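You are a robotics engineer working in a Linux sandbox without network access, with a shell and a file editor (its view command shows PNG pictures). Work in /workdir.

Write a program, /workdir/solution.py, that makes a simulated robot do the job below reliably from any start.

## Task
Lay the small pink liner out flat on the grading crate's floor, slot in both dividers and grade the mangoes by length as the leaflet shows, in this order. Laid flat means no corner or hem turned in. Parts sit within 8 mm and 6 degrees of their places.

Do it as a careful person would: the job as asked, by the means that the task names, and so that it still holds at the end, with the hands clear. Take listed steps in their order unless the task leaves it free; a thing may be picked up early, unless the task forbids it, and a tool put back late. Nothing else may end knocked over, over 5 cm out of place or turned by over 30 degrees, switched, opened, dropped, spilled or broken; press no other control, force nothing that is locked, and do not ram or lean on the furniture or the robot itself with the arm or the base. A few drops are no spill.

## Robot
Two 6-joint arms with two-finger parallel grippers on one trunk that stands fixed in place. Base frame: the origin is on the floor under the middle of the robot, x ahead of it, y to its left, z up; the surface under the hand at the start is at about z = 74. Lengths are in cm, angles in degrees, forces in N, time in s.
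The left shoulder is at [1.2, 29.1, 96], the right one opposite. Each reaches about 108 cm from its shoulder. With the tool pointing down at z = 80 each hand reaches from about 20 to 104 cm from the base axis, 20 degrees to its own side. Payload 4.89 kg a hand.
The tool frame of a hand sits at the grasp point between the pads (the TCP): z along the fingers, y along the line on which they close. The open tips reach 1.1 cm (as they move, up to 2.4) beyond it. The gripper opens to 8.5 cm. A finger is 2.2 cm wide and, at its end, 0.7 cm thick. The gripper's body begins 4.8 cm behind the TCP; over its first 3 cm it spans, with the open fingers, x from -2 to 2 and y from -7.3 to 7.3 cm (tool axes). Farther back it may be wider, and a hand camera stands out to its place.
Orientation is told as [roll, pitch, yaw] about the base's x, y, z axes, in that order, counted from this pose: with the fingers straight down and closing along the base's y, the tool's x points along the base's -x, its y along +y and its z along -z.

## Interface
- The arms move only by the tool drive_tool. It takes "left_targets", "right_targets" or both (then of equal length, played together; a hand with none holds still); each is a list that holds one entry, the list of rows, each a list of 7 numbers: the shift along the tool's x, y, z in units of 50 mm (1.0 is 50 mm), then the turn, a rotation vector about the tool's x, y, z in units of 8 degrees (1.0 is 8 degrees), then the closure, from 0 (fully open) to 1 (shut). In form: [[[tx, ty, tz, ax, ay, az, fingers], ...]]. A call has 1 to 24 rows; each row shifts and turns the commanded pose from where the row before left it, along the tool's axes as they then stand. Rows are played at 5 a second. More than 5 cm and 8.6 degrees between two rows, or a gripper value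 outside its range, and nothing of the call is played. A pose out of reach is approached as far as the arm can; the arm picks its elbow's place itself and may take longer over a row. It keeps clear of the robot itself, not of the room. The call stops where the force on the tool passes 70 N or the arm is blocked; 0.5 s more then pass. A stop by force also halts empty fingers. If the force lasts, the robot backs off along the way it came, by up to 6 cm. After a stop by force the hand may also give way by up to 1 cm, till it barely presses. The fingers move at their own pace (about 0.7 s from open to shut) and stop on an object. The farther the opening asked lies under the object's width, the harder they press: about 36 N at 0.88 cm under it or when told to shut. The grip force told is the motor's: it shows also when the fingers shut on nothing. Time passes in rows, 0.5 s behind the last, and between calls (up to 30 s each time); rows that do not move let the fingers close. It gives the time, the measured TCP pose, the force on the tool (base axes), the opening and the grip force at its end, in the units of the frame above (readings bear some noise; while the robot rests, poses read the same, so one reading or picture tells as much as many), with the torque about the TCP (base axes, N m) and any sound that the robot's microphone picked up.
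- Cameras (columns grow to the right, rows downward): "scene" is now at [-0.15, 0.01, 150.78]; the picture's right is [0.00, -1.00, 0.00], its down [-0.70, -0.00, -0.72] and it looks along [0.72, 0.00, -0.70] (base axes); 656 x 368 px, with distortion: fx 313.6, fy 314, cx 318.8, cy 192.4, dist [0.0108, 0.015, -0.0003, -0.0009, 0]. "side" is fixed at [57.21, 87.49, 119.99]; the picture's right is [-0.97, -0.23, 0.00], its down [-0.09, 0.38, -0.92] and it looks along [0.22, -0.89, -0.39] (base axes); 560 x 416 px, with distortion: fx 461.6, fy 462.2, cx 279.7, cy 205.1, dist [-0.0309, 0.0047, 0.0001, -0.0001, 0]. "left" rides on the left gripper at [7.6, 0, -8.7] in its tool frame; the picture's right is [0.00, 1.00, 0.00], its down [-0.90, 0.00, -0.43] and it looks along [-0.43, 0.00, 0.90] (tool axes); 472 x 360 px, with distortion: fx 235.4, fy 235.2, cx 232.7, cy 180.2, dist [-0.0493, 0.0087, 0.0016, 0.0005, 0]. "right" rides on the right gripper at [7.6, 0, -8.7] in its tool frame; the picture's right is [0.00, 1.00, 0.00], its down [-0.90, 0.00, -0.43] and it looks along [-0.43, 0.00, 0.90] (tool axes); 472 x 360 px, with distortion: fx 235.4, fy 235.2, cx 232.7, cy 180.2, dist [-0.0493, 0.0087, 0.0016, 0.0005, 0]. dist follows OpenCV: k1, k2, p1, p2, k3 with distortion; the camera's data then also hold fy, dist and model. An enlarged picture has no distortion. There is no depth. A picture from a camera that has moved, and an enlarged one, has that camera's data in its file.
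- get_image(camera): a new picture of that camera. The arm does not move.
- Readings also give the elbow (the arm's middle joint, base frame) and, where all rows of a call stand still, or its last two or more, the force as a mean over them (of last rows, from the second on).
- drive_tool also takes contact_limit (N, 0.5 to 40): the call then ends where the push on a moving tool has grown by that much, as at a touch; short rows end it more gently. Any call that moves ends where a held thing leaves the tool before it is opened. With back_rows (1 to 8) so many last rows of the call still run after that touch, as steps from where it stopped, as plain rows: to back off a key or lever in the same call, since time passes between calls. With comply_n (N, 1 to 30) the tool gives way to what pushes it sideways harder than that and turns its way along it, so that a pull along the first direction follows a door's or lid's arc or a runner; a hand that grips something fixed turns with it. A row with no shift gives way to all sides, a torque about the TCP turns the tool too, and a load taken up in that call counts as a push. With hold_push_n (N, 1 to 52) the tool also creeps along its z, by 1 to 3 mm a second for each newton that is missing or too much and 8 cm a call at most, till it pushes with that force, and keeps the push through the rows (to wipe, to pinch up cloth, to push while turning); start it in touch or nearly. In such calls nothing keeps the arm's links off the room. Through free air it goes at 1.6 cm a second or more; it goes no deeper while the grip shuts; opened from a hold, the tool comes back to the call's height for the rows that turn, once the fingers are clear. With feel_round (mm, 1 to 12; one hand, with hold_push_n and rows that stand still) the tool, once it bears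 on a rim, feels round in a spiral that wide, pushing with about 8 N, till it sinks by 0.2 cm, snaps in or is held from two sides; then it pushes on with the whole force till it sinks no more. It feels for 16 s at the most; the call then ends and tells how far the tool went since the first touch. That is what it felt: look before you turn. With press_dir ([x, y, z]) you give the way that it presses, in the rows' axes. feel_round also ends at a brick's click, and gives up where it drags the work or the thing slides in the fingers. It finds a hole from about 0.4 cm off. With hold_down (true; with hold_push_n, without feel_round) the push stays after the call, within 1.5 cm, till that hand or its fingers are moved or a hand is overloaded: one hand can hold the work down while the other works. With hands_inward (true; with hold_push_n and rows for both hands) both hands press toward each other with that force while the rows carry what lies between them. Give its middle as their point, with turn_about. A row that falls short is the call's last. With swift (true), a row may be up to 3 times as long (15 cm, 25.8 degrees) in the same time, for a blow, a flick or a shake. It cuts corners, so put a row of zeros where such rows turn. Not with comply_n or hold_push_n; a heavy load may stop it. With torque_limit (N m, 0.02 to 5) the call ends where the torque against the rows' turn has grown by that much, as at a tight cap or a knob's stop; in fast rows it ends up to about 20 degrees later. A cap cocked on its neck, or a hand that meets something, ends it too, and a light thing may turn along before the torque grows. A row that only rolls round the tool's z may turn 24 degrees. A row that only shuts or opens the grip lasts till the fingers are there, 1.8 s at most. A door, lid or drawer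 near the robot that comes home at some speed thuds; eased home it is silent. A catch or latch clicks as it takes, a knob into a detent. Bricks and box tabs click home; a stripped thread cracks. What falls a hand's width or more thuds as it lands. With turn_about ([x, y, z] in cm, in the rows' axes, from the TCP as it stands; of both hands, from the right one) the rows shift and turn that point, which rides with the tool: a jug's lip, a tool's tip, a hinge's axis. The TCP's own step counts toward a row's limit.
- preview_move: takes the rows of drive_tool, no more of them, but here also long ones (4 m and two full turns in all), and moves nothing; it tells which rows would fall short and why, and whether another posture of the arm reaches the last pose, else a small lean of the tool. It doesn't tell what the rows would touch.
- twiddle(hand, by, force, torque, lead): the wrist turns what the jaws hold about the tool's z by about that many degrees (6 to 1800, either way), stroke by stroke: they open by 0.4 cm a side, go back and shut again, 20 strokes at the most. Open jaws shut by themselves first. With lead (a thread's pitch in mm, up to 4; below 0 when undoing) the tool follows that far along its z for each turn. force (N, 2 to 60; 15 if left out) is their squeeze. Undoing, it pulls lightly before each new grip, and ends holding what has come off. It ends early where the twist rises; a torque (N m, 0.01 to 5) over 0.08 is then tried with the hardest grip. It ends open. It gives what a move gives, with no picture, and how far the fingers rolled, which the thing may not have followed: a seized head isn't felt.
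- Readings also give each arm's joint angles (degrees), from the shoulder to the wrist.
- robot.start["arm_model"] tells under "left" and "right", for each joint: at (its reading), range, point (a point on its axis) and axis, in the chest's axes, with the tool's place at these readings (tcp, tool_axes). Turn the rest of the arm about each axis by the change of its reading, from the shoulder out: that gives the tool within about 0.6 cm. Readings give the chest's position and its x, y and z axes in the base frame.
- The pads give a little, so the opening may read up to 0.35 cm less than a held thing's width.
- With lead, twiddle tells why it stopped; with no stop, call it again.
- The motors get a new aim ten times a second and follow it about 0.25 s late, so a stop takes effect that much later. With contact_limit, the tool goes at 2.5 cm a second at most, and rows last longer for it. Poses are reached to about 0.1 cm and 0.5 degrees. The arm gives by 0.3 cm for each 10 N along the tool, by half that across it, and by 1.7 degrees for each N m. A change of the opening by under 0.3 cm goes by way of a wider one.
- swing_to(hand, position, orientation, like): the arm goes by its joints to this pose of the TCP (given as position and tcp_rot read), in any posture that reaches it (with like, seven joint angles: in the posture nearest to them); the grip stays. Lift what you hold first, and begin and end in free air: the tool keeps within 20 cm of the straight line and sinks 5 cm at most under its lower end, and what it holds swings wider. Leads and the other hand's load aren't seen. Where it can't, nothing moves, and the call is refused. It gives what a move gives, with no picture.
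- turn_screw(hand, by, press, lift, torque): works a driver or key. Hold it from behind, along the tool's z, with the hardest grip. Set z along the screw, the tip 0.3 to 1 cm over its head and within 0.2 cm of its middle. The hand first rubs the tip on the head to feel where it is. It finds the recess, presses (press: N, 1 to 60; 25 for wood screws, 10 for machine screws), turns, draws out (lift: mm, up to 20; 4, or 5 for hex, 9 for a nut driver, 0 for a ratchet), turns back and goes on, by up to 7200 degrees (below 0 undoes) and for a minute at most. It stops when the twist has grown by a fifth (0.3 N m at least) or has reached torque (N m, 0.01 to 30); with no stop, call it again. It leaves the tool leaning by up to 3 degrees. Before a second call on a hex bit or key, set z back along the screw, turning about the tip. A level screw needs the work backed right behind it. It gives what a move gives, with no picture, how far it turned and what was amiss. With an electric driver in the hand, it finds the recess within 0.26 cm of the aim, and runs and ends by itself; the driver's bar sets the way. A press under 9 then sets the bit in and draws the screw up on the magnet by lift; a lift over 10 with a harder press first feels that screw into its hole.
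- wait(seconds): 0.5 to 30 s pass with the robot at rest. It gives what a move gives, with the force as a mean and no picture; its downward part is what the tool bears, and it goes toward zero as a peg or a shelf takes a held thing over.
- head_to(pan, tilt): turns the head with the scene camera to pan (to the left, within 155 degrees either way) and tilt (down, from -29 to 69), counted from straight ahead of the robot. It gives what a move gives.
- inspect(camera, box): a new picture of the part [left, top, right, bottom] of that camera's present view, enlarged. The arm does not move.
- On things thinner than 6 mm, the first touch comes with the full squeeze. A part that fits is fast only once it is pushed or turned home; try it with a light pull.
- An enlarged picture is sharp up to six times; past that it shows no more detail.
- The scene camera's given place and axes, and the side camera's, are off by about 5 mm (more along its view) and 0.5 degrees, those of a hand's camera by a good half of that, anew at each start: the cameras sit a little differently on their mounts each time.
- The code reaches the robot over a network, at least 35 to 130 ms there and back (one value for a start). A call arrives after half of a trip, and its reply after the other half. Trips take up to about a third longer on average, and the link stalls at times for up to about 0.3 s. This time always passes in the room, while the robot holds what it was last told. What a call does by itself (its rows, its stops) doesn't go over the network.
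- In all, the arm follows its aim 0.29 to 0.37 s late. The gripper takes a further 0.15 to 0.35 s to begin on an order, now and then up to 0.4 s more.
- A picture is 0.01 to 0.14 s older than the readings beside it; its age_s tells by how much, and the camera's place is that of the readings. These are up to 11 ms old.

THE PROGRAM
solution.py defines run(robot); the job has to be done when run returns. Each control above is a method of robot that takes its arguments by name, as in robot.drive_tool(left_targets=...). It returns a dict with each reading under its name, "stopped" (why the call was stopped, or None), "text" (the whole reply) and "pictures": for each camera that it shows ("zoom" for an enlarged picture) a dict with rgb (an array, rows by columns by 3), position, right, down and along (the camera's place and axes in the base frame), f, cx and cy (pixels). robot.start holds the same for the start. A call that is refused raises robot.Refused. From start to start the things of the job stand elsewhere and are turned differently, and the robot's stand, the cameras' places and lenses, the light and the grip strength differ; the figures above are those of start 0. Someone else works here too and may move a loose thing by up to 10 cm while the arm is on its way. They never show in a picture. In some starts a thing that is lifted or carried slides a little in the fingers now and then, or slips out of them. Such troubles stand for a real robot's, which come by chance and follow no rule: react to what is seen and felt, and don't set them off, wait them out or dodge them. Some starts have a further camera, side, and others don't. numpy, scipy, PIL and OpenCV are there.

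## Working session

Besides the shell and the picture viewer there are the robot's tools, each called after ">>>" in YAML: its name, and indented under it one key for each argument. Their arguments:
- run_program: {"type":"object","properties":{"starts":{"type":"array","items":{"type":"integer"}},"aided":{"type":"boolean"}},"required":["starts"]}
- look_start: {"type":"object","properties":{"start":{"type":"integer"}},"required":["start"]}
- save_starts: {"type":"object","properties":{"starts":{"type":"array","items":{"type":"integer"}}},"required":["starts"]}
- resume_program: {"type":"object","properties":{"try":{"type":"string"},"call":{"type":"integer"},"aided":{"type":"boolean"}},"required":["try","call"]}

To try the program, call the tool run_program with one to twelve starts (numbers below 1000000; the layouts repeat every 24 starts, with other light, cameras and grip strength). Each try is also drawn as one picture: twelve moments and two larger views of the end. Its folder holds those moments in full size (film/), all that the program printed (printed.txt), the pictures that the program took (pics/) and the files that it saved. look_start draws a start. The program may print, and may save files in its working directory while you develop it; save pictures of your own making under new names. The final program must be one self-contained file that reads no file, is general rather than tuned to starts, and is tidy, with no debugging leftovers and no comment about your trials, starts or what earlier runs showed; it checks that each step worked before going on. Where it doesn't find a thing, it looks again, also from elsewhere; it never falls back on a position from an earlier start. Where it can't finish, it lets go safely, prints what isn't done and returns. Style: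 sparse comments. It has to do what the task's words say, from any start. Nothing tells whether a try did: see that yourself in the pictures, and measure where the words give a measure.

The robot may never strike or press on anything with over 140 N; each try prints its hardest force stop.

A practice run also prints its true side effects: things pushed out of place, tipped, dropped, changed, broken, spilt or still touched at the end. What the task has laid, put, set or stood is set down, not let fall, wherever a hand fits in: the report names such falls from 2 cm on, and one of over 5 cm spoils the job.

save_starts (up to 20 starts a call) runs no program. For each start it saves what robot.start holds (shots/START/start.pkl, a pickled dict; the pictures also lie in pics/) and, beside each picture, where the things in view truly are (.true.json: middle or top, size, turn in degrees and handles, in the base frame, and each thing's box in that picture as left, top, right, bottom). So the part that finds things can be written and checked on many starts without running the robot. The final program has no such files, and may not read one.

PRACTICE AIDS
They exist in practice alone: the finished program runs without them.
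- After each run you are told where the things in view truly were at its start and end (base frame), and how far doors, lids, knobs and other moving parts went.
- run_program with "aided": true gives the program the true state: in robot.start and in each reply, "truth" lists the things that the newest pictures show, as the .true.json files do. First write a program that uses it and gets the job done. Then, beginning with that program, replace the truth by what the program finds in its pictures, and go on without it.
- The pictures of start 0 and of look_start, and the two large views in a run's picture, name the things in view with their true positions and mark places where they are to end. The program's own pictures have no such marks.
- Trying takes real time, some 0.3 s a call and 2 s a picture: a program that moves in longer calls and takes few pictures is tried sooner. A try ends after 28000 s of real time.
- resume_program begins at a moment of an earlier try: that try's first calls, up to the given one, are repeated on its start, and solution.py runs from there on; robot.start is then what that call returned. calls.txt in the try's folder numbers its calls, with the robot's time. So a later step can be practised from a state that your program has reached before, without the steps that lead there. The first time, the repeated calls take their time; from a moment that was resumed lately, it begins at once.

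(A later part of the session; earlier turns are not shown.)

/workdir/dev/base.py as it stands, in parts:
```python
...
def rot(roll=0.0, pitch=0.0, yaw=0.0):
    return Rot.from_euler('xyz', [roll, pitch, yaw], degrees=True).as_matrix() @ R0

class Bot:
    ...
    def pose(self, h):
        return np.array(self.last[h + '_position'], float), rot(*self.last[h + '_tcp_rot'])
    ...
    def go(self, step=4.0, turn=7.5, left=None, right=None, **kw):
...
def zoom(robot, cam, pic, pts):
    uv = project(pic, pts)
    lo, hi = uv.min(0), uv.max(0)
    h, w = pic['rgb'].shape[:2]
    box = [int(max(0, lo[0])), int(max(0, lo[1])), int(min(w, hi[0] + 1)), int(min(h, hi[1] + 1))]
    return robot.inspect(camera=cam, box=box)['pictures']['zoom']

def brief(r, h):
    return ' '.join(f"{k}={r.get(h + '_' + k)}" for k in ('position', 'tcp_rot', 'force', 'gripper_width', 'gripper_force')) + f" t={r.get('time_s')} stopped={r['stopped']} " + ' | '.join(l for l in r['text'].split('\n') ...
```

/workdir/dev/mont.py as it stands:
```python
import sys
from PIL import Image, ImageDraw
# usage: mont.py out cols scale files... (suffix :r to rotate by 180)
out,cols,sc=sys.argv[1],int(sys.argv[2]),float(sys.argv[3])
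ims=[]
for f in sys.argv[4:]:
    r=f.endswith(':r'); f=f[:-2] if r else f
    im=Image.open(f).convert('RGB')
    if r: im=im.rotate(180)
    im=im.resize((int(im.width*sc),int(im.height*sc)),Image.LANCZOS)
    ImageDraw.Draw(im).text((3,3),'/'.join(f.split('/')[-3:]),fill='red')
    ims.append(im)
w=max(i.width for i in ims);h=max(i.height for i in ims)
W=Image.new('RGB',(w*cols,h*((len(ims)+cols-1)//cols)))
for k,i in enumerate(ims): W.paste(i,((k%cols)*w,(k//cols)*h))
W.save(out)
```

View /workdir/dev/m.png

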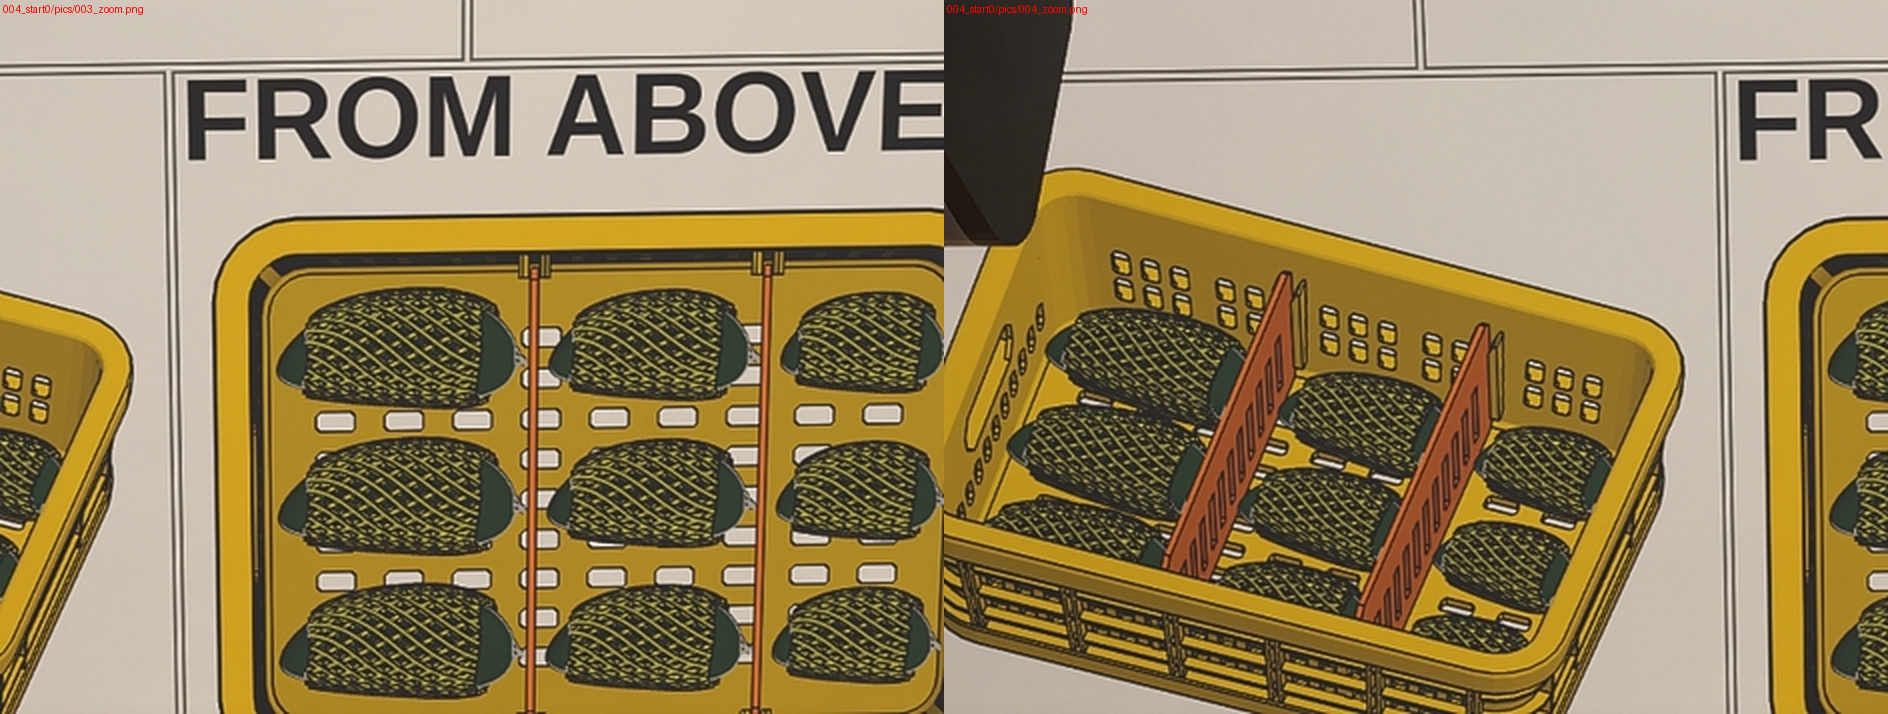

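View /workdir/dev/m2.png

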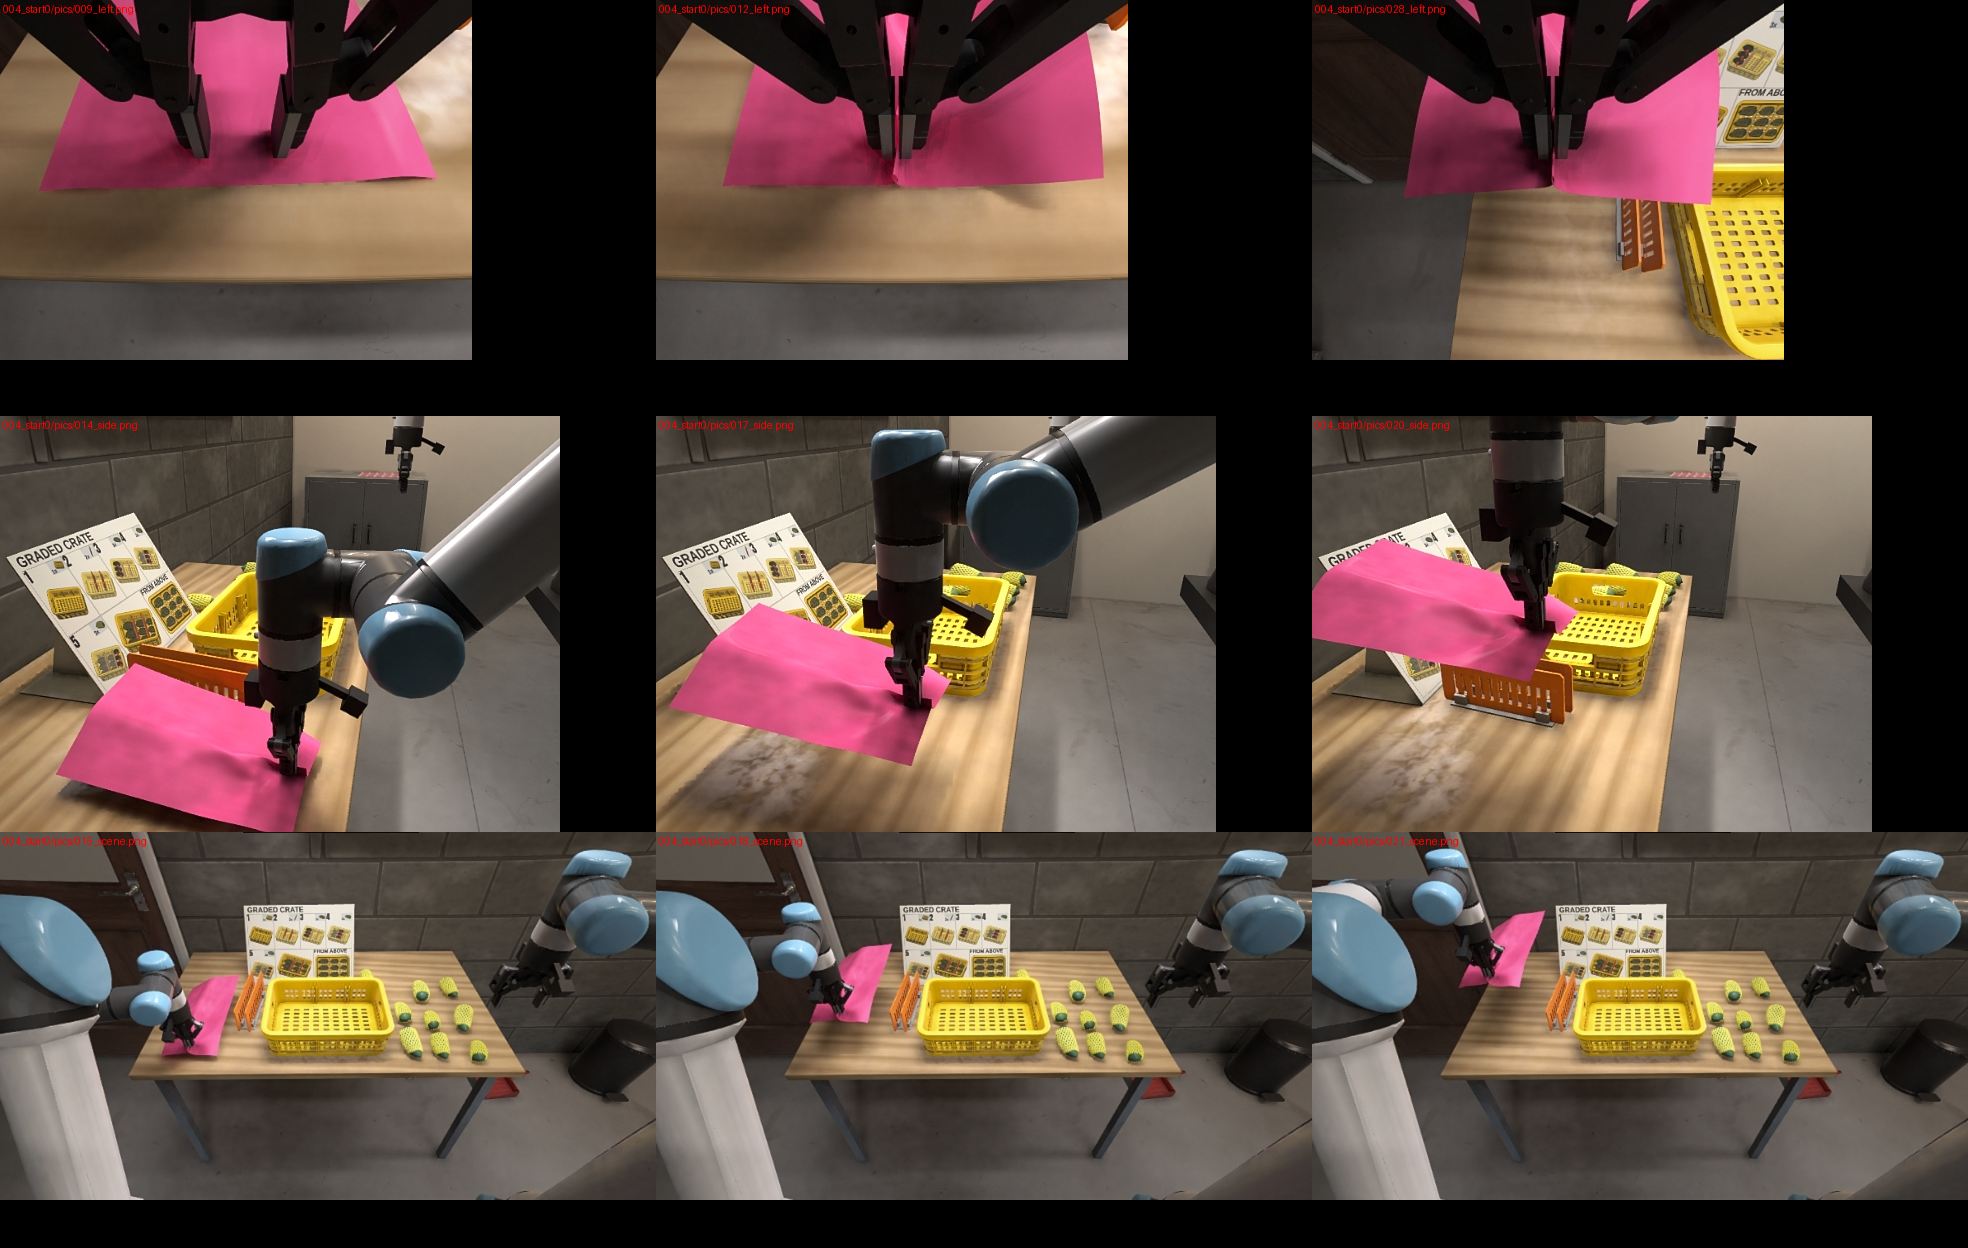

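```bash
cd /workdir; cat >> dev/base.py <<'E'

def reach(h, p, R):
    """Distance from shoulder to wrist, heading of the arm, turn of the last joint."""
    s = 1.0 if h == 'left' else -1.0
    z = R[:, 2]
    w = np.asarray(p, float) - 24.21 * z - [6.0, 42.0 * s, 96.0]
    r = np.hypot(w[0], w[1])
    a = np.arctan2(w[1], w[0]) + s * np.arcsin(min(1.0, 13.35 / r))
    fwd, side = np.array([np.cos(a), np.sin(a), 0]), np.array([-np.sin(a), np.cos(a), 0])
    a5 = np.cross(z, side)
    a5 /= np.linalg.norm(a5)
    e = w - 10.0 * a5
    return np.hypot(e @ fwd, e[2]), np.degrees(a), np.degrees(np.arctan2(-R[:, 1] @ a5, -R[:, 0] @ a5))
E
python3 - <<'E'
import sys; sys.path.insert(0,'dev')
from base import *
import pickle
for h,p,r,j in [('left',[55.24,9.41,106.93],[0,0,0],[20.4,12.0,0.0,87.4,99.4,90.0,20.4]),('left',[78.96,-0.82,103.84],[0.1,3.6,-0.1],[20.9,64.4,0.0,4.3,65.4,88.8,20.8]),('left',[84.86,3.0,101.93],[0.1,-34.8,0.2],[20.8,42.4,0.0,63.8,139.2,101.9,17.5]),('right',[58.47,-32.91,103.82],[0,0,0],[-4.8,5.0,0.0,100.3,105.3,90.0,-4.8])]:
    print(reach(h,p,rot(*r)), j, np.sqrt(42.5**2+39.22**2+2*42.5*39.22*np.cos(np.radians(j[3]))))
for c in [(79,-3),(79,-13),(84,-8),(84,-3),(80,-18)]:
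    print(c,[round(reach('left',[*c,z],rot(0,0,-90))[0],1) for z in (77,90)],[round(reach('right',[*c,z],rot(0,0,-90))[0],1) for z in (77,90)])
for s in range(24):
    m=pickle.load(open(f'shots/{s}/start.pkl','rb'))['arm_model']['left']
    print(m['point'][0],end='')
E
```

```text
(np.float64(59.100744158125956), np.float64(-20.432208918703235), np.float64(20.43220891870324)) [20.4, 12.0, 0.0, 87.4, 99.4, 90.0, 20.4] 59.12431812314196
(np.float64(81.69287266137808), np.float64(-20.984183283129706), np.float64(20.845750286555173)) [20.9, 64.4, 0.0, 4.3, 65.4, 88.8, 20.8] 81.6625647382733
(np.float64(69.36880063609783), np.float64(-20.873230832447465), np.float64(17.5644746167494)) [20.8, 42.4, 0.0, 63.8, 139.2, 101.9, 17.5] 69.3996142745177
(np.float64(52.46338938354637), np.float64(-4.690277595245761), np.float64(4.69027759524576)) [-4.8, 5.0, 0.0, 100.3, 105.3, 90.0, -4.8] 52.425046070238466
(79, -3) [np.float64(74.9), np.float64(76.9)] [np.float64(71.9), np.float64(74.0)]
(79, -13) [np.float64(80.6), np.float64(82.5)] [np.float64(67.6), np.float64(69.8)]
(84, -8) [np.float64(81.8), np.float64(83.7)] [np.float64(74.2), np.float64(76.2)]
(84, -3) [np.float64(79.2), np.float64(81.1)] [np.float64(76.4), np.float64(78.3)]
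(80, -18) [np.float64(84.5), np.float64(86.3)] [np.float64(66.8), np.float64(69.1)]
[6.0, 42.0, 0.0][6.0, 42.0, 0.0][6.0, 42.0, 0.0][6.0, 42.0, 0.0][6.0, 42.0, 0.0][6.0, 42.0, 0.0][6.0, 42.0, 0.0][6.0, 42.0, 0.0][6.0, 42.0, 0.0][6.0, 42.0, 0.0][6.0, 42.0, 0.0][6.0, 42.0, 0.0][6.0, 42.0, 0.0][6.0, 42.0, 0.0][6.0, 42.0, 0.0][6.0, 42.0, 0.0][6.0, 42.0, 0.0][6.0, 42.0, 0.0][6.0, 42.0, 0.0][6.0, 42.0, 0.0][6.0, 42.0, 0.0][6.0, 42.0, 0.0][6.0, 42.0, 0.0][6.0, 42.0, 0.0]
```

```bash
cd /workdir; cat >> dev/base.py <<'E'

def truth(r, name):
    return [t for t in r['truth'] if t['name'] == name]
E
cat dev/base.py > solution.py; cat >> solution.py <<'E'

def run(robot):
    b = Bot(robot)
    b.go(left=[([60, 40, 105], rot())], right=[([75, -10, 100], rot(0, 0, 0))])
    for p, R in [([78, -3, 100], rot(0, 10, 0)), ([79, -3, 100], rot(0, 10, 90)), ([79, -3, 100], rot(0, 0, 170)), ([79, -3, 100], rot(0, 10, -90)),
                 ([84, -1, 90], rot(0, -10, 0)), ([84, -11, 90], rot(0, -10, 0))]:
        r = b.go(right=[(p, R)])
        r = robot.wait(seconds=0.5)
        print(brief(r, 'right'))
        pic = robot.get_image(camera='right')['pictures']['right']
    zoom(robot, 'right', pic, [[90, -8, 74.5], [90, -14, 74.5], [91, -8, 85.5], [91, -14, 85.5]])
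    r = b.go(right=[([84, -11, 100], rot(0, 10, 0)), ([70, -30, 88], rot(0, 20, 0))])
    pic = robot.get_image(camera='right')['pictures']['right']
    zoom(robot, 'right', pic, [[61, -24, 76], [77, -44, 76], [61, -44, 76], [77, -24, 76]])
    r = b.go(right=[([55, -45, 105], rot())], left=[([74, 40.3, 100], rot(0, 0, 2))])
    pic = robot.get_image(camera='left')['pictures']['left']
    r = b.go(left=[([74, 40.3, 78], rot(0, 0, 2), 0.7)])
    pic = robot.get_image(camera='side')['pictures']['side']
    zoom(robot, 'side', pic, [[60, 40, 74], [86, 40, 74], [60, 40, 96], [86, 40, 96]])
    r = b.go(step=0.5, left=[([74, 40.3, 74.5], None)], contact_limit=3)
    print(brief(r, 'left'))
    r = b.go(left=[(None, None, 0.7, 2), (None, None, 1.0, 6)], hold_push_n=4)
    print(brief(r, 'left'))
    r = b.go(left=[([74, 40.3, 95], None)])
    r = robot.get_image(camera='side')
    print(truth(r, 'small pink liner'))
    r = b.go(left=[([79, 3, 95], rot(0, 0, -90))])
    r = robot.get_image(camera='side')
    r = robot.get_image(camera='scene')
    print(truth(r, 'small pink liner'))
    r = b.go(step=1.5, left=[([79, 3, 80], None)])
    r = robot.get_image(camera='scene')
    print(truth(r, 'small pink liner'))
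    r = b.go(step=0.5, left=[([79, 3, 76], None)], contact_limit=3)
    print(brief(r, 'left'))
    r = robot.get_image(camera='scene')
    print(truth(r, 'small pink liner'))
    r = b.go(left=[(b.pose('left')[0] + [0, 0, 0.3], None), (None, None, 0.6, 4)])
    r = b.go(left=[([78, 3, 100], None)])
    r = robot.get_image(camera='left')
    r = b.go(left=[([60, 40, 105], rot())])
    r = robot.get_image(camera='scene')
    print(truth(r, 'small pink liner'))
    zoom(robot, 'scene', r['pictures']['scene'], [[64, 18, 74], [64, -24, 74], [94, 18, 86], [94, -24, 86], [64, 18, 86], [64, -24, 86]])
E
```

```text
(no output)
```

>>> run_program:
  starts: [0]
  aided: true

```text
start 0: the program ran to its end; ended at 52 s after 47 calls; force stops 0; side effects: none; picture: runs/005_start0/film.png
truly, at the start (base frame, cm): small pink liner middle [80.0, 40.5, 74.1], its own corners [[63.9, 29.5, 74.0], [96.8, 30.7, 74.0], [96.1, 51.5, 74.0], [63.1, 50.4, 74.0]], 100% lying open; grading crate's floor top [79.0, -3.0, 74.8], turned -90.0 degrees; crate divider middle [88.2, 25.7, 79.1], turned -6.0 degrees; crate divider middle [87.8, 22.1, 79.1], turned -6.0 degrees; long netted mango middle [69.4, -30.0, 76.5], turned 7.0 degrees; long netted mango middle [96.4, -39.7, 76.5], turned 174.0 degrees; long netted mango middle [80.7, -50.7, 76.5], turned -21.0 degrees; medium netted mango middle [84.3, -30.4, 76.3], turned -176.0 degrees; medium netted mango middle [68.1, -39.0, 76.3], turned -3.0 degrees; medium netted mango middle [98.2, -51.1, 76.3], turned 7.0 degrees; short netted mango middle [105.5, -20.4, 76.1], turned 14.0 degrees; short netted mango middle [80.2, -39.7, 76.1], turned 180.0 degrees; short netted mango middle [65.8, -50.4,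 76.1], turned 164.0 degrees; grading crate middle [79.0, -3.0, 79.5], turned -90.0 degrees
truly, at the end (base frame, cm): small pink liner middle [80.4, 16.8, 85.2], its own corners [[62.4, 14.7, 88.2], [91.3, 2.6, 84.4], [98.9, 18.7, 84.5], [69.9, 29.8, 78.7]], 79% lying open; grading crate's floor top [79.0, -3.0, 74.8], turned -90.0 degrees; crate divider middle [88.2, 25.7, 79.1], turned -6.0 degrees; crate divider middle [87.8, 22.1, 79.1], turned -6.0 degrees; long netted mango middle [69.4, -30.0, 76.5], turned 7.0 degrees; long netted mango middle [80.7, -50.7, 76.5], turned -21.0 degrees; medium netted mango middle [84.3, -30.4, 76.3], turned -176.0 degrees; medium netted mango middle [68.1, -39.0, 76.3], turned -3.0 degrees; short netted mango middle [105.5, -20.4, 76.1], turned 14.0 degrees; short netted mango middle [80.2, -39.7, 76.1], turned 180.0 degrees; short netted mango middle [65.8, -50.4, 76.1], turned 164.0 degrees; grading crate middle [79.0, -3.0, 79.5], turned -90.0 degrees; divider holder middle [88.0, 23.9, 75.1], turned -6.0 degrees; grading leaflet middle [112.8, 6.5, 87.3], turned -89.0 degrees
.3, -0.6, -0.1] gripper_width=8.52 gripper_force=0.1 t=18.7 stopped=None 
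position=[79.03, -2.74, 99.94] tcp_rot=[-1.5, 2.4, -166.3] force=[0.3, 0.1, -0.3] gripper_width=8.52 gripper_force=0.0 t=21.1 stopped=None 
position=[73.97, 40.24, 76.48] tcp_rot=[0.0, -0.1, 1.6] force=[-0.5, -0.6, 1.3] gripper_width=2.61 gripper_force=0.1 t=30.5 stopped=stopped in row 5 (left hand): the force on the tool changed by as much as was asked; the commanded pose now lies on the row's line, as far along as the tool got stopped in row 5 (left hand): the force on the tool changed by as much as was asked; the commanded pose now lies on the row's line, as far along as the tool got
position=[74.02, 40.25, 76.51] tcp_rot=[0.1, -0.2, 1.9] force=[-2.0, 0.2, 4.4] gripper_width=0.14 gripper_force=5.8 t=37.7 stopped=None 
[{'name': 'small pink liner', 'centre': [80.2, 40.6, 91.4], 'corners': [[64.9, 50.2, 93.1], [64.0, 30.8, 92.1], [96.5, 32.0, 88.4], [95.9, 49.5, 87.1]], 'top_z': 95.1, 'own_corners': [[64.0, 30.8, 92.1], [96.5, 32.0, 88.4], [95.9, 49.5, 87.1], [64.9, 50.2, 93.1]], 'lies_open': 0.84}]
[{'name': 'small pink liner', 'centre': [82.8, 15.9, 90.4], 'corners': [[65.1, 18.2, 90.1], [93.3, 2.1, 87.0], [97.4, 19.4, 82.4], [77.2, 28.4, 98.0]], 'top_z': 98.0, 'own_corners': [[65.1, 18.2, 90.1], [93.3, 2.1, 87.0], [97.4, 19.4, 82.4], [77.2, 28.4, 98.0]], 'lies_open': 0.63}]
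[{'name': 'small pink liner', 'centre': [82.8, 15.9, 90.4], 'corners': [[65.1, 18.1, 90.2], [93.3, 2.1, 86.9], [97.5, 19.4, 82.5], [77.1, 28.4, 98.0]], 'top_z': 98.0, 'own_corners': [[65.1, 18.1, 90.2], [93.3, 2.1, 86.9], [97.5, 19.4, 82.5], [77.1, 28.4, 98.0]], 'lies_open': 0.63}]
position=[77.22, 16.67, 94.86] tcp_rot=[-1.1, -1.4, -56.5] force=[0.5, 11.5, 0.1] gripper_width=0.14 gripper_force=6.2 t=45.6 stopped=None left hand out of reach, approached as far as the arm can: row 1 (row 1: the arm would meet the other arm; short by 0.5 cm and 0.0 degrees)
[{'name': 'small pink liner', 'centre': [82.7, 15.9, 90.4], 'corners': [[65.1, 18.1, 90.2], [93.3, 2.1, 86.7], [97.5, 19.6, 82.6], [77.0, 28.3, 98.0]], 'top_z': 98.0, 'own_corners': [[65.1, 18.1, 90.2], [93.3, 2.1, 86.7], [97.5, 19.6, 82.6], [77.0, 28.3, 98.0]], 'lies_open': 0.63}]
[{'name': 'small pink liner', 'centre': [80.4, 16.8, 85.2], 'corners': [[62.4, 14.7, 88.2], [91.3, 2.6, 84.4], [98.9, 18.7, 84.5], [69.9, 29.8, 78.7]], 'top_z': 89.9, 'own_corners': [[62.4, 14.7, 88.2], [91.3, 2.6, 84.4], [98.9, 18.7, 84.5], [69.9, 29.8, 78.7]], 'lies_open': 0.79}]
```

```bash
cd /workdir; ls runs/005_start0/pics | grep png | tr '\n' ' '
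```

```text
000_left.png 000_right.png 000_scene.png 000_side.png 004_right.png 008_right.png 012_right.png 015_right.png 019_right.png 022_right.png 023_zoom.png 027_right.png 028_zoom.png 030_left.png 032_side.png 033_zoom.png 039_side.png 041_side.png 042_scene.png 044_scene.png 047_scene.png 050_left.png 053_scene.png 054_zoom.png 
```

```bash
cd /workdir; cut -c1-420 runs/005_start0/printed.txt | head -8; cat runs/005_start0/calls.txt | tr '\n' ';'
```

```text
position=[78.04, -3.03, 100.01] tcp_rot=[0.0, 9.9, 0.1] force=[0.6, 0.2, -0.1] gripper_width=8.52 gripper_force=0.1 t=4.7 stopped=None 
position=[78.89, -3.03, 100.04] tcp_rot=[0.4, 9.8, 89.9] force=[0.3, -0.1, 0.2] gripper_width=8.52 gripper_force=0.0 t=9.3 stopped=None 
position=[79.12, -3.0, 99.93] tcp_rot=[0.0, 0.1, 170.2] force=[0.0, -0.5, 0.4] gripper_width=8.52 gripper_force=0.1 t=13.6 stopped=None 
position=[79.03, -2.85, 99.96] tcp_rot=[-1.5, 2.4, -166.3] force=[0.1, -0.8, -0.9] gripper_width=8.52 gripper_force=0.0 t=16.4 stopped=None 
position=[79.03, -2.74, 99.94] tcp_rot=[-1.5, 2.4, -166.3] force=[-0.3, -0.6, -0.1] gripper_width=8.52 gripper_force=0.1 t=18.7 stopped=None 
position=[79.03, -2.74, 99.94] tcp_rot=[-1.5, 2.4, -166.3] force=[0.3, 0.1, -0.3] gripper_width=8.52 gripper_force=0.0 t=21.1 stopped=None 
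position=[73.97, 40.24, 76.48] tcp_rot=[0.0, -0.1, 1.6] force=[-0.5, -0.6, 1.3] gripper_width=2.61 gripper_force=0.1 t=30.5 stopped=stopped in row 5 (left hand): the force on the tool changed by as much as was asked; the commanded pose now lies on the row's line, as far along as the tool got stopped in row 5 (left hand): the force on the tool changed by as much as was asked; the commanded pose now lies on the row's l
position=[74.02, 40.25, 76.51] tcp_rot=[0.1, -0.2, 1.9] force=[-2.0, 0.2, 4.4] gripper_width=0.14 gripper_force=5.8 t=37.7 stopped=None 
1 2.4 s drive_tool;2 3.6 s drive_tool;3 4.7 s wait;4 5.0 s get_image;5 8.2 s drive_tool;6 9.3 s wait;7 9.5 s get_image;8 12.5 s drive_tool;9 13.6 s wait;10 13.7 s get_image;11 15.3 s drive_tool;12 16.4 s wait;13 16.6 s get_image;14 17.6 s drive_tool;15 18.7 s wait;16 18.9 s get_image;17 19.9 s drive_tool;18 21.1 s wait;19 21.2 s get_image;20 21.3 s inspect;21 22.3 s drive_tool;22 24.3 s drive_tool;23 24.4 s get_image;24 24.6 s inspect;25 26.0 s drive_tool;26 26.3 s get_image;27 28.5 s drive_tool;28 28.6 s get_image;29 28.8 s inspect;30 30.5 s drive_tool;31 37.7 s drive_tool;32 39.5 s drive_tool;33 39.6 s get_image;34 42.2 s drive_tool;35 42.4 s get_image;36 42.5 s get_image;37 43.5 s drive_tool;38 43.6 s get_image;39 44.6 s drive_tool;40 45.6 s drive_tool;41 45.8 s get_image;42 48.2 s drive_tool;43 49.2 s drive_tool;44 49.3 s get_image;45 51.7 s drive_tool;46 51.9 s get_image;47 52.0 s inspect;
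```

View /workdir/runs/005_start0/film.png

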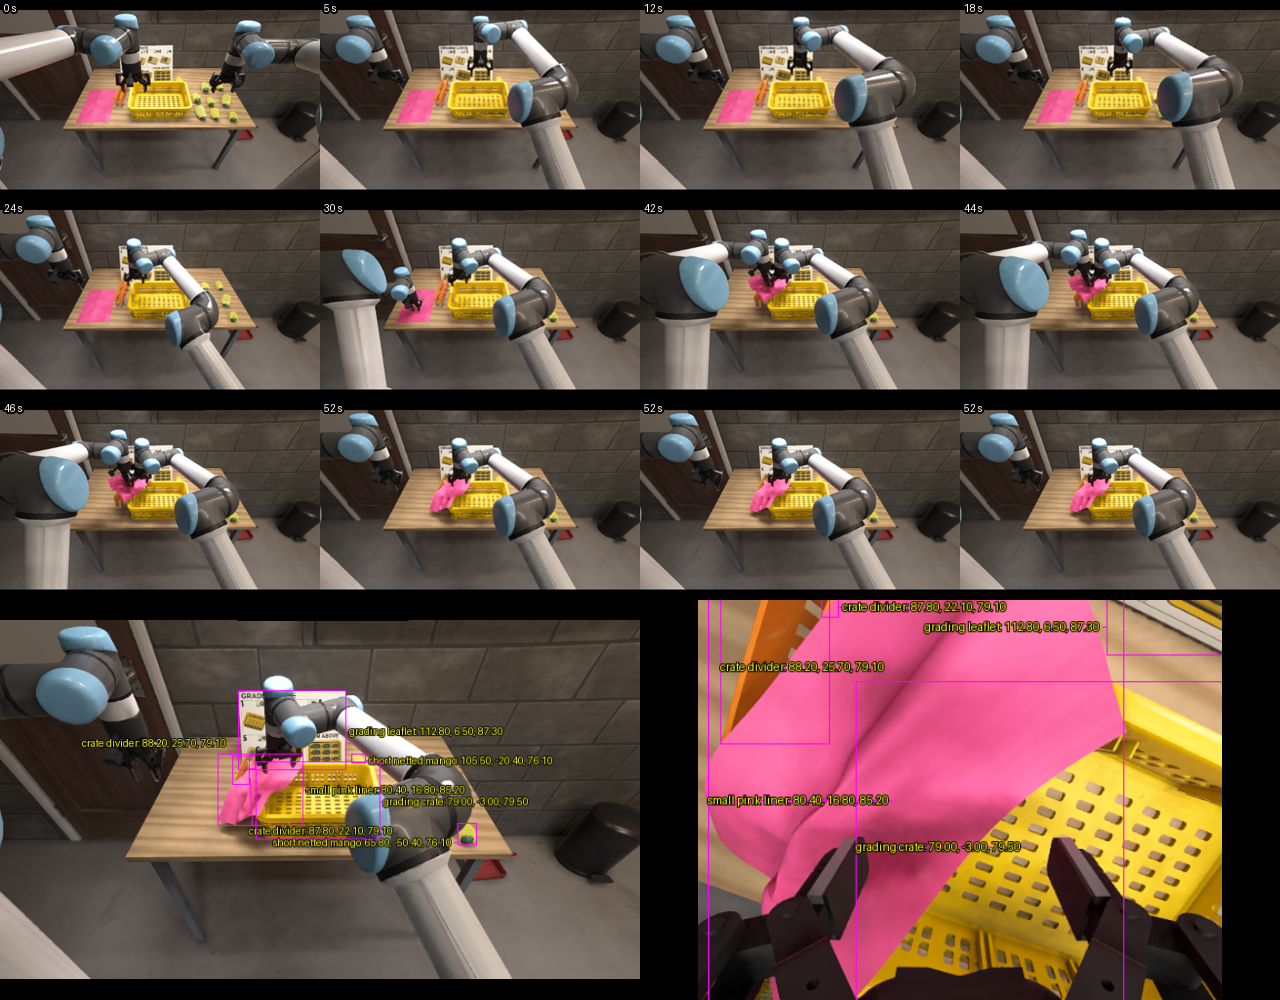

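```bash
cd /workdir; cat > dev/base.py <<'E'
import numpy as np
import cv2
from scipy.spatial.transform import Rotation as Rot

R0 = np.diag([-1.0, 1.0, -1.0])

def rot(roll=0.0, pitch=0.0, yaw=0.0):
    return Rot.from_euler('xyz', [roll, pitch, yaw], degrees=True).as_matrix() @ R0

def angles(R):
    return Rot.from_matrix(R @ R0).as_euler('xyz', degrees=True)

def wrap(a):
    return (a + 180.0) % 360.0 - 180.0

def reach(h, p, R):
    """Distance from shoulder to wrist, heading of the arm, turn of the last joint."""
    s = 1.0 if h == 'left' else -1.0
    z = R[:, 2]
    w = np.asarray(p, float) - 24.21 * z - [6.0, 42.0 * s, 96.0]
    r = np.hypot(w[0], w[1])
    a = np.arctan2(w[1], w[0]) + s * np.arcsin(min(1.0, 13.35 / r))
    fwd, side = np.array([np.cos(a), np.sin(a), 0]), np.array([-np.sin(a), np.cos(a), 0])
    a5 = np.cross(z, side)
    a5 /= np.linalg.norm(a5)
    e = w - 10.0 * a5
    return np.hypot(e @ fwd, e[2]), np.degrees(a), np.degrees(np.arctan2(-R[:, 1] @ a5, -R[:, 0] @ a5))

def unwound(h, p, R):
    e = angles(R)
    _, head, turn = reach(h, p, R)
    e[2] = head + turn + wrap(e[2] - head - turn)
    return e

class Bot:
    def __init__(self, robot):
        self.r = robot
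        self.last = robot.start
        self.grip = {h: float(np.clip(1 - robot.start[h + '_gripper_width'] / 8.5, 0, 1)) for h in ('left', 'right')}
    def pose(self, h):
        return np.array(self.last[h + '_position'], float), rot(*self.last[h + '_tcp_rot'])
    def rows(self, h, way, step=4.0, turn=7.5):
        p, R = self.pose(h)
        g = self.grip[h]
        out = []
        for w in way:
            q = p if w[0] is None else np.array(w[0], float)
            Q = R if w[1] is None else w[1]
            g = g if len(w) < 3 or w[2] is None else w[2]
            a, b = unwound(h, p, R), unwound(h, q, Q)
            n = max(1, int(np.ceil(max(np.linalg.norm(q - p) / step, np.linalg.norm(b - a) / turn))))
            if len(w) > 3: n = max(n, w[3])
            d = (q - p) / n
            for i in range(1, n + 1):
                N = rot(*(a + (b - a) * i / n))
                out.append([*(R.T @ d / 5), *(Rot.from_matrix(R.T @ N).as_rotvec(degrees=True) / 8), g])
                R = N
            p = q
        return [[float(v) for v in r] for r in out]
    def go(self, step=4.0, turn=7.5, left=None, right=None, **kw):
        rows = {h: self.rows(h, w, step, turn) for h, w in (('left', left), ('right', right)) if w}
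        n = max(len(r) for r in rows.values())
        for h, r in rows.items():
            r += [[0.0] * 6 + [r[-1][6]]] * (n - len(r))
        for i in range(0, n, 24):
            self.last = self.r.drive_tool(**{h + '_targets': [r[i:i + 24]] for h, r in rows.items()}, **kw)
            for h, r in rows.items():
                self.grip[h] = r[i:i + 24][-1][6]
            if self.last['stopped']:
                break
        return self.last

def project(pic, P):
    d = np.asarray(P, float) - pic['position']
    c = np.stack([d @ pic['right'], d @ pic['down'], d @ pic['along']], -1)
    x, y = c[..., 0] / c[..., 2], c[..., 1] / c[..., 2]
    k1, k2, p1, p2, k3 = pic.get('dist', np.zeros(5))
    r2 = x * x + y * y
    k = 1 + r2 * (k1 + r2 * (k2 + r2 * k3))
    x, y = x * k + 2 * p1 * x * y + p2 * (r2 + 2 * x * x), y * k + p1 * (r2 + 2 * y * y) + 2 * p2 * x * y
    return np.stack([pic['f'] * x + pic['cx'], pic.get('fy', pic['f']) * y + pic['cy']], -1)

def zoom(robot, cam, pic, pts):
    uv = project(pic, pts)
    lo, hi = uv.min(0), uv.max(0)
    h, w = pic['rgb'].shape[:2]
    box = [int(max(0, lo[0])), int(max(0, lo[1])), int(min(w, hi[0] + 1)), int(min(h, hi[1] + 1))]
    return robot.inspect(camera=cam, box=box)['pictures']['zoom']

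def brief(r, h):
    return ' '.join(f"{k[-5:]}={r.get(h + '_' + k)}" for k in ('position', 'tcp_rot', 'force', 'gripper_width', 'gripper_force')) + f" t={r.get('time_s')} " + ' | '.join(l[:110] for l in r['text'].split('\n') if not l.startswith(('left_', 'right_', 'chest', 'head', 'time_s', 'left joints', 'right joints')))

def truth(r, name):
    return [t for t in r['truth'] if t['name'] == name]

def liner(r):
    return [(t['centre'], t['own_corners'], t['top_z'], t['lies_open']) for t in truth(r, 'small pink liner')]
E
cat dev/base.py > solution.py; cat >> solution.py <<'E'

def run(robot):
    b = Bot(robot)
    b.go(left=[([60, 40, 105], rot())], right=[([75, -10, 100], rot(0, 0, 0))])
    for p, R in [([79, -3, 100], rot(0, 10, -90)), ([84, -1, 90], rot(0, -10, 0)), ([84, -11, 90], rot(0, -10, 0))]:
        r = b.go(right=[(p, R)])
        r = robot.wait(seconds=0.5)
        print(brief(r, 'right'))
        pic = robot.get_image(camera='right')['pictures']['right']
        if p[2] == 90:
            y = -1.3 if p[1] == -1 else -11
            zoom(robot, 'right', pic, [[90, y+3, 74.5], [90, y-3, 74.5], [91, y+3, 85.5], [91, y-3, 85.5]])
    r = b.go(right=[([84, -11, 100], rot(0, 10, 0)), ([70, -34, 92], rot(0, 20, 0))])
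    pic = robot.get_image(camera='right')['pictures']['right']
    zoom(robot, 'right', pic, [[61, -24, 76], [77, -44, 76], [61, -44, 76], [77, -24, 76]])
    r = b.go(right=[([55, -45, 105], rot())], left=[([74, 40.3, 100], rot(0, 0, 2))])
    r = b.go(left=[([74, 40.3, 78], rot(0, 0, 2), 0.75)])
    r = b.go(step=0.5, left=[([74, 40.3, 74.5], None)], contact_limit=3)
    print(brief(r, 'left'))
    r = b.go(left=[(None, None, 0.75, 2), (None, None, 1.0, 6)], hold_push_n=4)
    print(brief(r, 'left'))
    r = b.go(left=[([74, 40.3, 95], None)])
    r = robot.get_image(camera='side')
    print(liner(r))
    r = b.go(left=[([79, 3, 95], rot(0, 0, -90))])
    r = robot.get_image(camera='side')
    print(liner(r))
    r = b.go(step=1.5, left=[([79, 3, 80], None)])
    r = robot.get_image(camera='scene')
    print(liner(r))
    r = b.go(step=0.5, left=[([79, 3, 76], None)], contact_limit=3)
    print(brief(r, 'left'))
    r = robot.get_image(camera='left')
    print(liner(r))
    r = b.go(left=[(b.pose('left')[0] + [0, 0, 0.3], None), (None, None, 0.6, 4)])
    r = b.go(left=[([78, 3, 100], None)])
    r = robot.get_image(camera='left')
    r = b.go(left=[([60, 40, 105], rot())])
    r = robot.get_image(camera='scene')
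    print(liner(r))
    zoom(robot, 'scene', r['pictures']['scene'], [[64, 18, 74], [64, -24, 74], [94, 18, 86], [94, -24, 86], [64, 18, 86], [64, -24, 86]])
E
```

```text
(no output)
```

>>> run_program:
  starts: [0]
  aided: true

```text
start 0: the program ran to its end; ended at 46 s after 33 calls; force stops 0; side effects: none; picture: runs/006_start0/film.png
truly, at the start (base frame, cm): small pink liner middle [80.0, 40.5, 74.1], its own corners [[63.9, 29.5, 74.0], [96.8, 30.7, 74.0], [96.1, 51.5, 74.0], [63.1, 50.4, 74.0]], 100% lying open; grading crate's floor top [79.0, -3.0, 74.8], turned -90.0 degrees; crate divider middle [88.2, 25.7, 79.1], turned -6.0 degrees; crate divider middle [87.8, 22.1, 79.1], turned -6.0 degrees; long netted mango middle [69.4, -30.0, 76.5], turned 7.0 degrees; long netted mango middle [96.4, -39.7, 76.5], turned 174.0 degrees; long netted mango middle [80.7, -50.7, 76.5], turned -21.0 degrees; medium netted mango middle [84.3, -30.4, 76.3], turned -176.0 degrees; medium netted mango middle [68.1, -39.0, 76.3], turned -3.0 degrees; medium netted mango middle [98.2, -51.1, 76.3], turned 7.0 degrees; short netted mango middle [105.5, -20.4, 76.1], turned 14.0 degrees; short netted mango middle [80.2, -39.7, 76.1], turned 180.0 degrees; short netted mango middle [65.8, -50.4, 76.1], turned 164.0 degrees; grading crate middle [79.0, -3.0, 79.5], turned -90.0 degrees
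truly, at the end (base frame, cm): small pink liner middle [80.0, 40.5, 74.1], its own corners [[63.8, 29.6, 74.0], [96.8, 30.6, 74.0], [96.1, 51.5, 74.0], [63.2, 50.5, 74.0]], 100% lying open; grading crate's floor top [79.0, -3.0, 74.8], turned -90.0 degrees; crate divider middle [88.2, 25.7, 79.1], turned -6.0 degrees; crate divider middle [87.8, 22.1, 79.1], turned -6.0 degrees; long netted mango middle [69.4, -30.0, 76.5], turned 7.0 degrees; long netted mango middle [96.4, -39.7, 76.5], turned 174.0 degrees; long netted mango middle [80.7, -50.7, 76.5], turned -21.0 degrees; medium netted mango middle [84.3, -30.4, 76.3], turned -176.0 degrees; medium netted mango middle [68.1, -39.0, 76.3], turned -3.0 degrees; medium netted mango middle [98.2, -51.1, 76.3], turned 7.0 degrees; short netted mango middle [105.5, -20.4, 76.1], turned 14.0 degrees; short netted mango middle [80.2, -39.7, 76.1], turned 180.0 degrees; short netted mango middle [65.8, -50.4, 76.1], turned 164.0 degrees; divider holder middle [88.0, 23.9, 75.1], turned -6.0 degrees
ition=[79.04, -3.01, 100.06] p_rot=[0.2, 10.0, -89.9] force=[0.8, -0.2, -0.1] width=8.52 force=0.1 t=6.9 
ition=[83.95, -0.95, 89.99] p_rot=[0.2, -9.9, 0.0] force=[0.1, 0.1, 0.0] width=8.52 force=0.0 t=11.6 
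ition=[83.92, -11.13, 90.15] p_rot=[-0.3, -10.0, 0.1] force=[0.0, 0.3, -0.5] width=8.52 force=0.0 t=14.3 
ition=[74.05, 40.29, 76.48] p_rot=[0.0, 0.3, 1.9] force=[-0.3, 0.2, 0.8] width=2.15 force=0.0 t=23.4 stopped in row 5 (left hand): the force on the tool changed by as much as was asked; the commanded pose now li
ition=[74.11, 40.26, 76.48] p_rot=[0.0, 0.0, 1.9] force=[-0.7, 0.9, 3.4] width=0.01 force=28.8 t=27.3 
[([80.0, 40.5, 74.1], [[63.8, 29.6, 74.0], [96.8, 30.6, 74.0], [96.1, 51.5, 74.0], [63.2, 50.5, 74.0]], 74.6, 1.0)]
[([80.0, 40.5, 74.1], [[63.8, 29.6, 74.0], [96.8, 30.6, 74.0], [96.1, 51.5, 74.0], [63.2, 50.5, 74.0]], 74.6, 1.0)]
[([80.0, 40.5, 74.1], [[63.8, 29.6, 74.0], [96.8, 30.6, 74.0], [96.1, 51.5, 74.0], [63.2, 50.5, 74.0]], 74.6, 1.0)]
ition=[79.06, 2.94, 77.2] p_rot=[-0.2, -0.2, -89.6] force=[0.1, 1.0, 1.8] width=0.01 force=29.7 t=37.9 stopped in row 8 (left hand): the force on the tool changed by as much as was asked; the commanded pose now li
[([80.0, 40.5, 74.1], [[63.8, 29.6, 74.0], [96.8, 30.6, 74.0], [96.1, 51.5, 74.0], [63.2, 50.5, 74.0]], 74.6, 1.0)]
[([80.0, 40.5, 74.1], [[63.8, 29.6, 74.0], [96.8, 30.6, 74.0], [96.1, 51.5, 74.0], [63.2, 50.5, 74.0]], 74.6, 1.0)]
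```

```bash
cd /workdir; P=runs/006_start0/pics; ls $P | grep png | tr '\n' ' '; cat runs/006_start0/printed.txt | head -5; Z=($(ls $P/*zoom.png));S=($(ls $P/*side.png)); C=($(ls $P/*scene.png)); L=($(ls $P/*left.png)); python3 dev/mont.py dev/m2.png 3 1.1 ${Z[0]}:r ${Z[1]}:r ${Z[2]}:r ${S[1]} ${S[2]} ${L[1]}:r ${L[2]}:r ${Z[3]} runs/005_start0/pics/033_zoom.png
```

```text
000_left.png 000_right.png 000_scene.png 000_side.png 005_right.png 009_right.png 010_zoom.png 013_right.png 014_zoom.png 016_right.png 017_zoom.png 025_side.png 028_side.png 030_scene.png 032_left.png 036_left.png 038_scene.png 039_zoom.png ition=[79.04, -3.01, 100.06] p_rot=[0.2, 10.0, -89.9] force=[0.8, -0.2, -0.1] width=8.52 force=0.1 t=6.9 
ition=[83.95, -0.95, 89.99] p_rot=[0.2, -9.9, 0.0] force=[0.1, 0.1, 0.0] width=8.52 force=0.0 t=11.6 
ition=[83.92, -11.13, 90.15] p_rot=[-0.3, -10.0, 0.1] force=[0.0, 0.3, -0.5] width=8.52 force=0.0 t=14.3 
ition=[74.05, 40.29, 76.48] p_rot=[0.0, 0.3, 1.9] force=[-0.3, 0.2, 0.8] width=2.15 force=0.0 t=23.4 stopped in row 5 (left hand): the force on the tool changed by as much as was asked; the commanded pose now li
ition=[74.11, 40.26, 76.48] p_rot=[0.0, 0.0, 1.9] force=[-0.7, 0.9, 3.4] width=0.01 force=28.8 t=27.3 
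```

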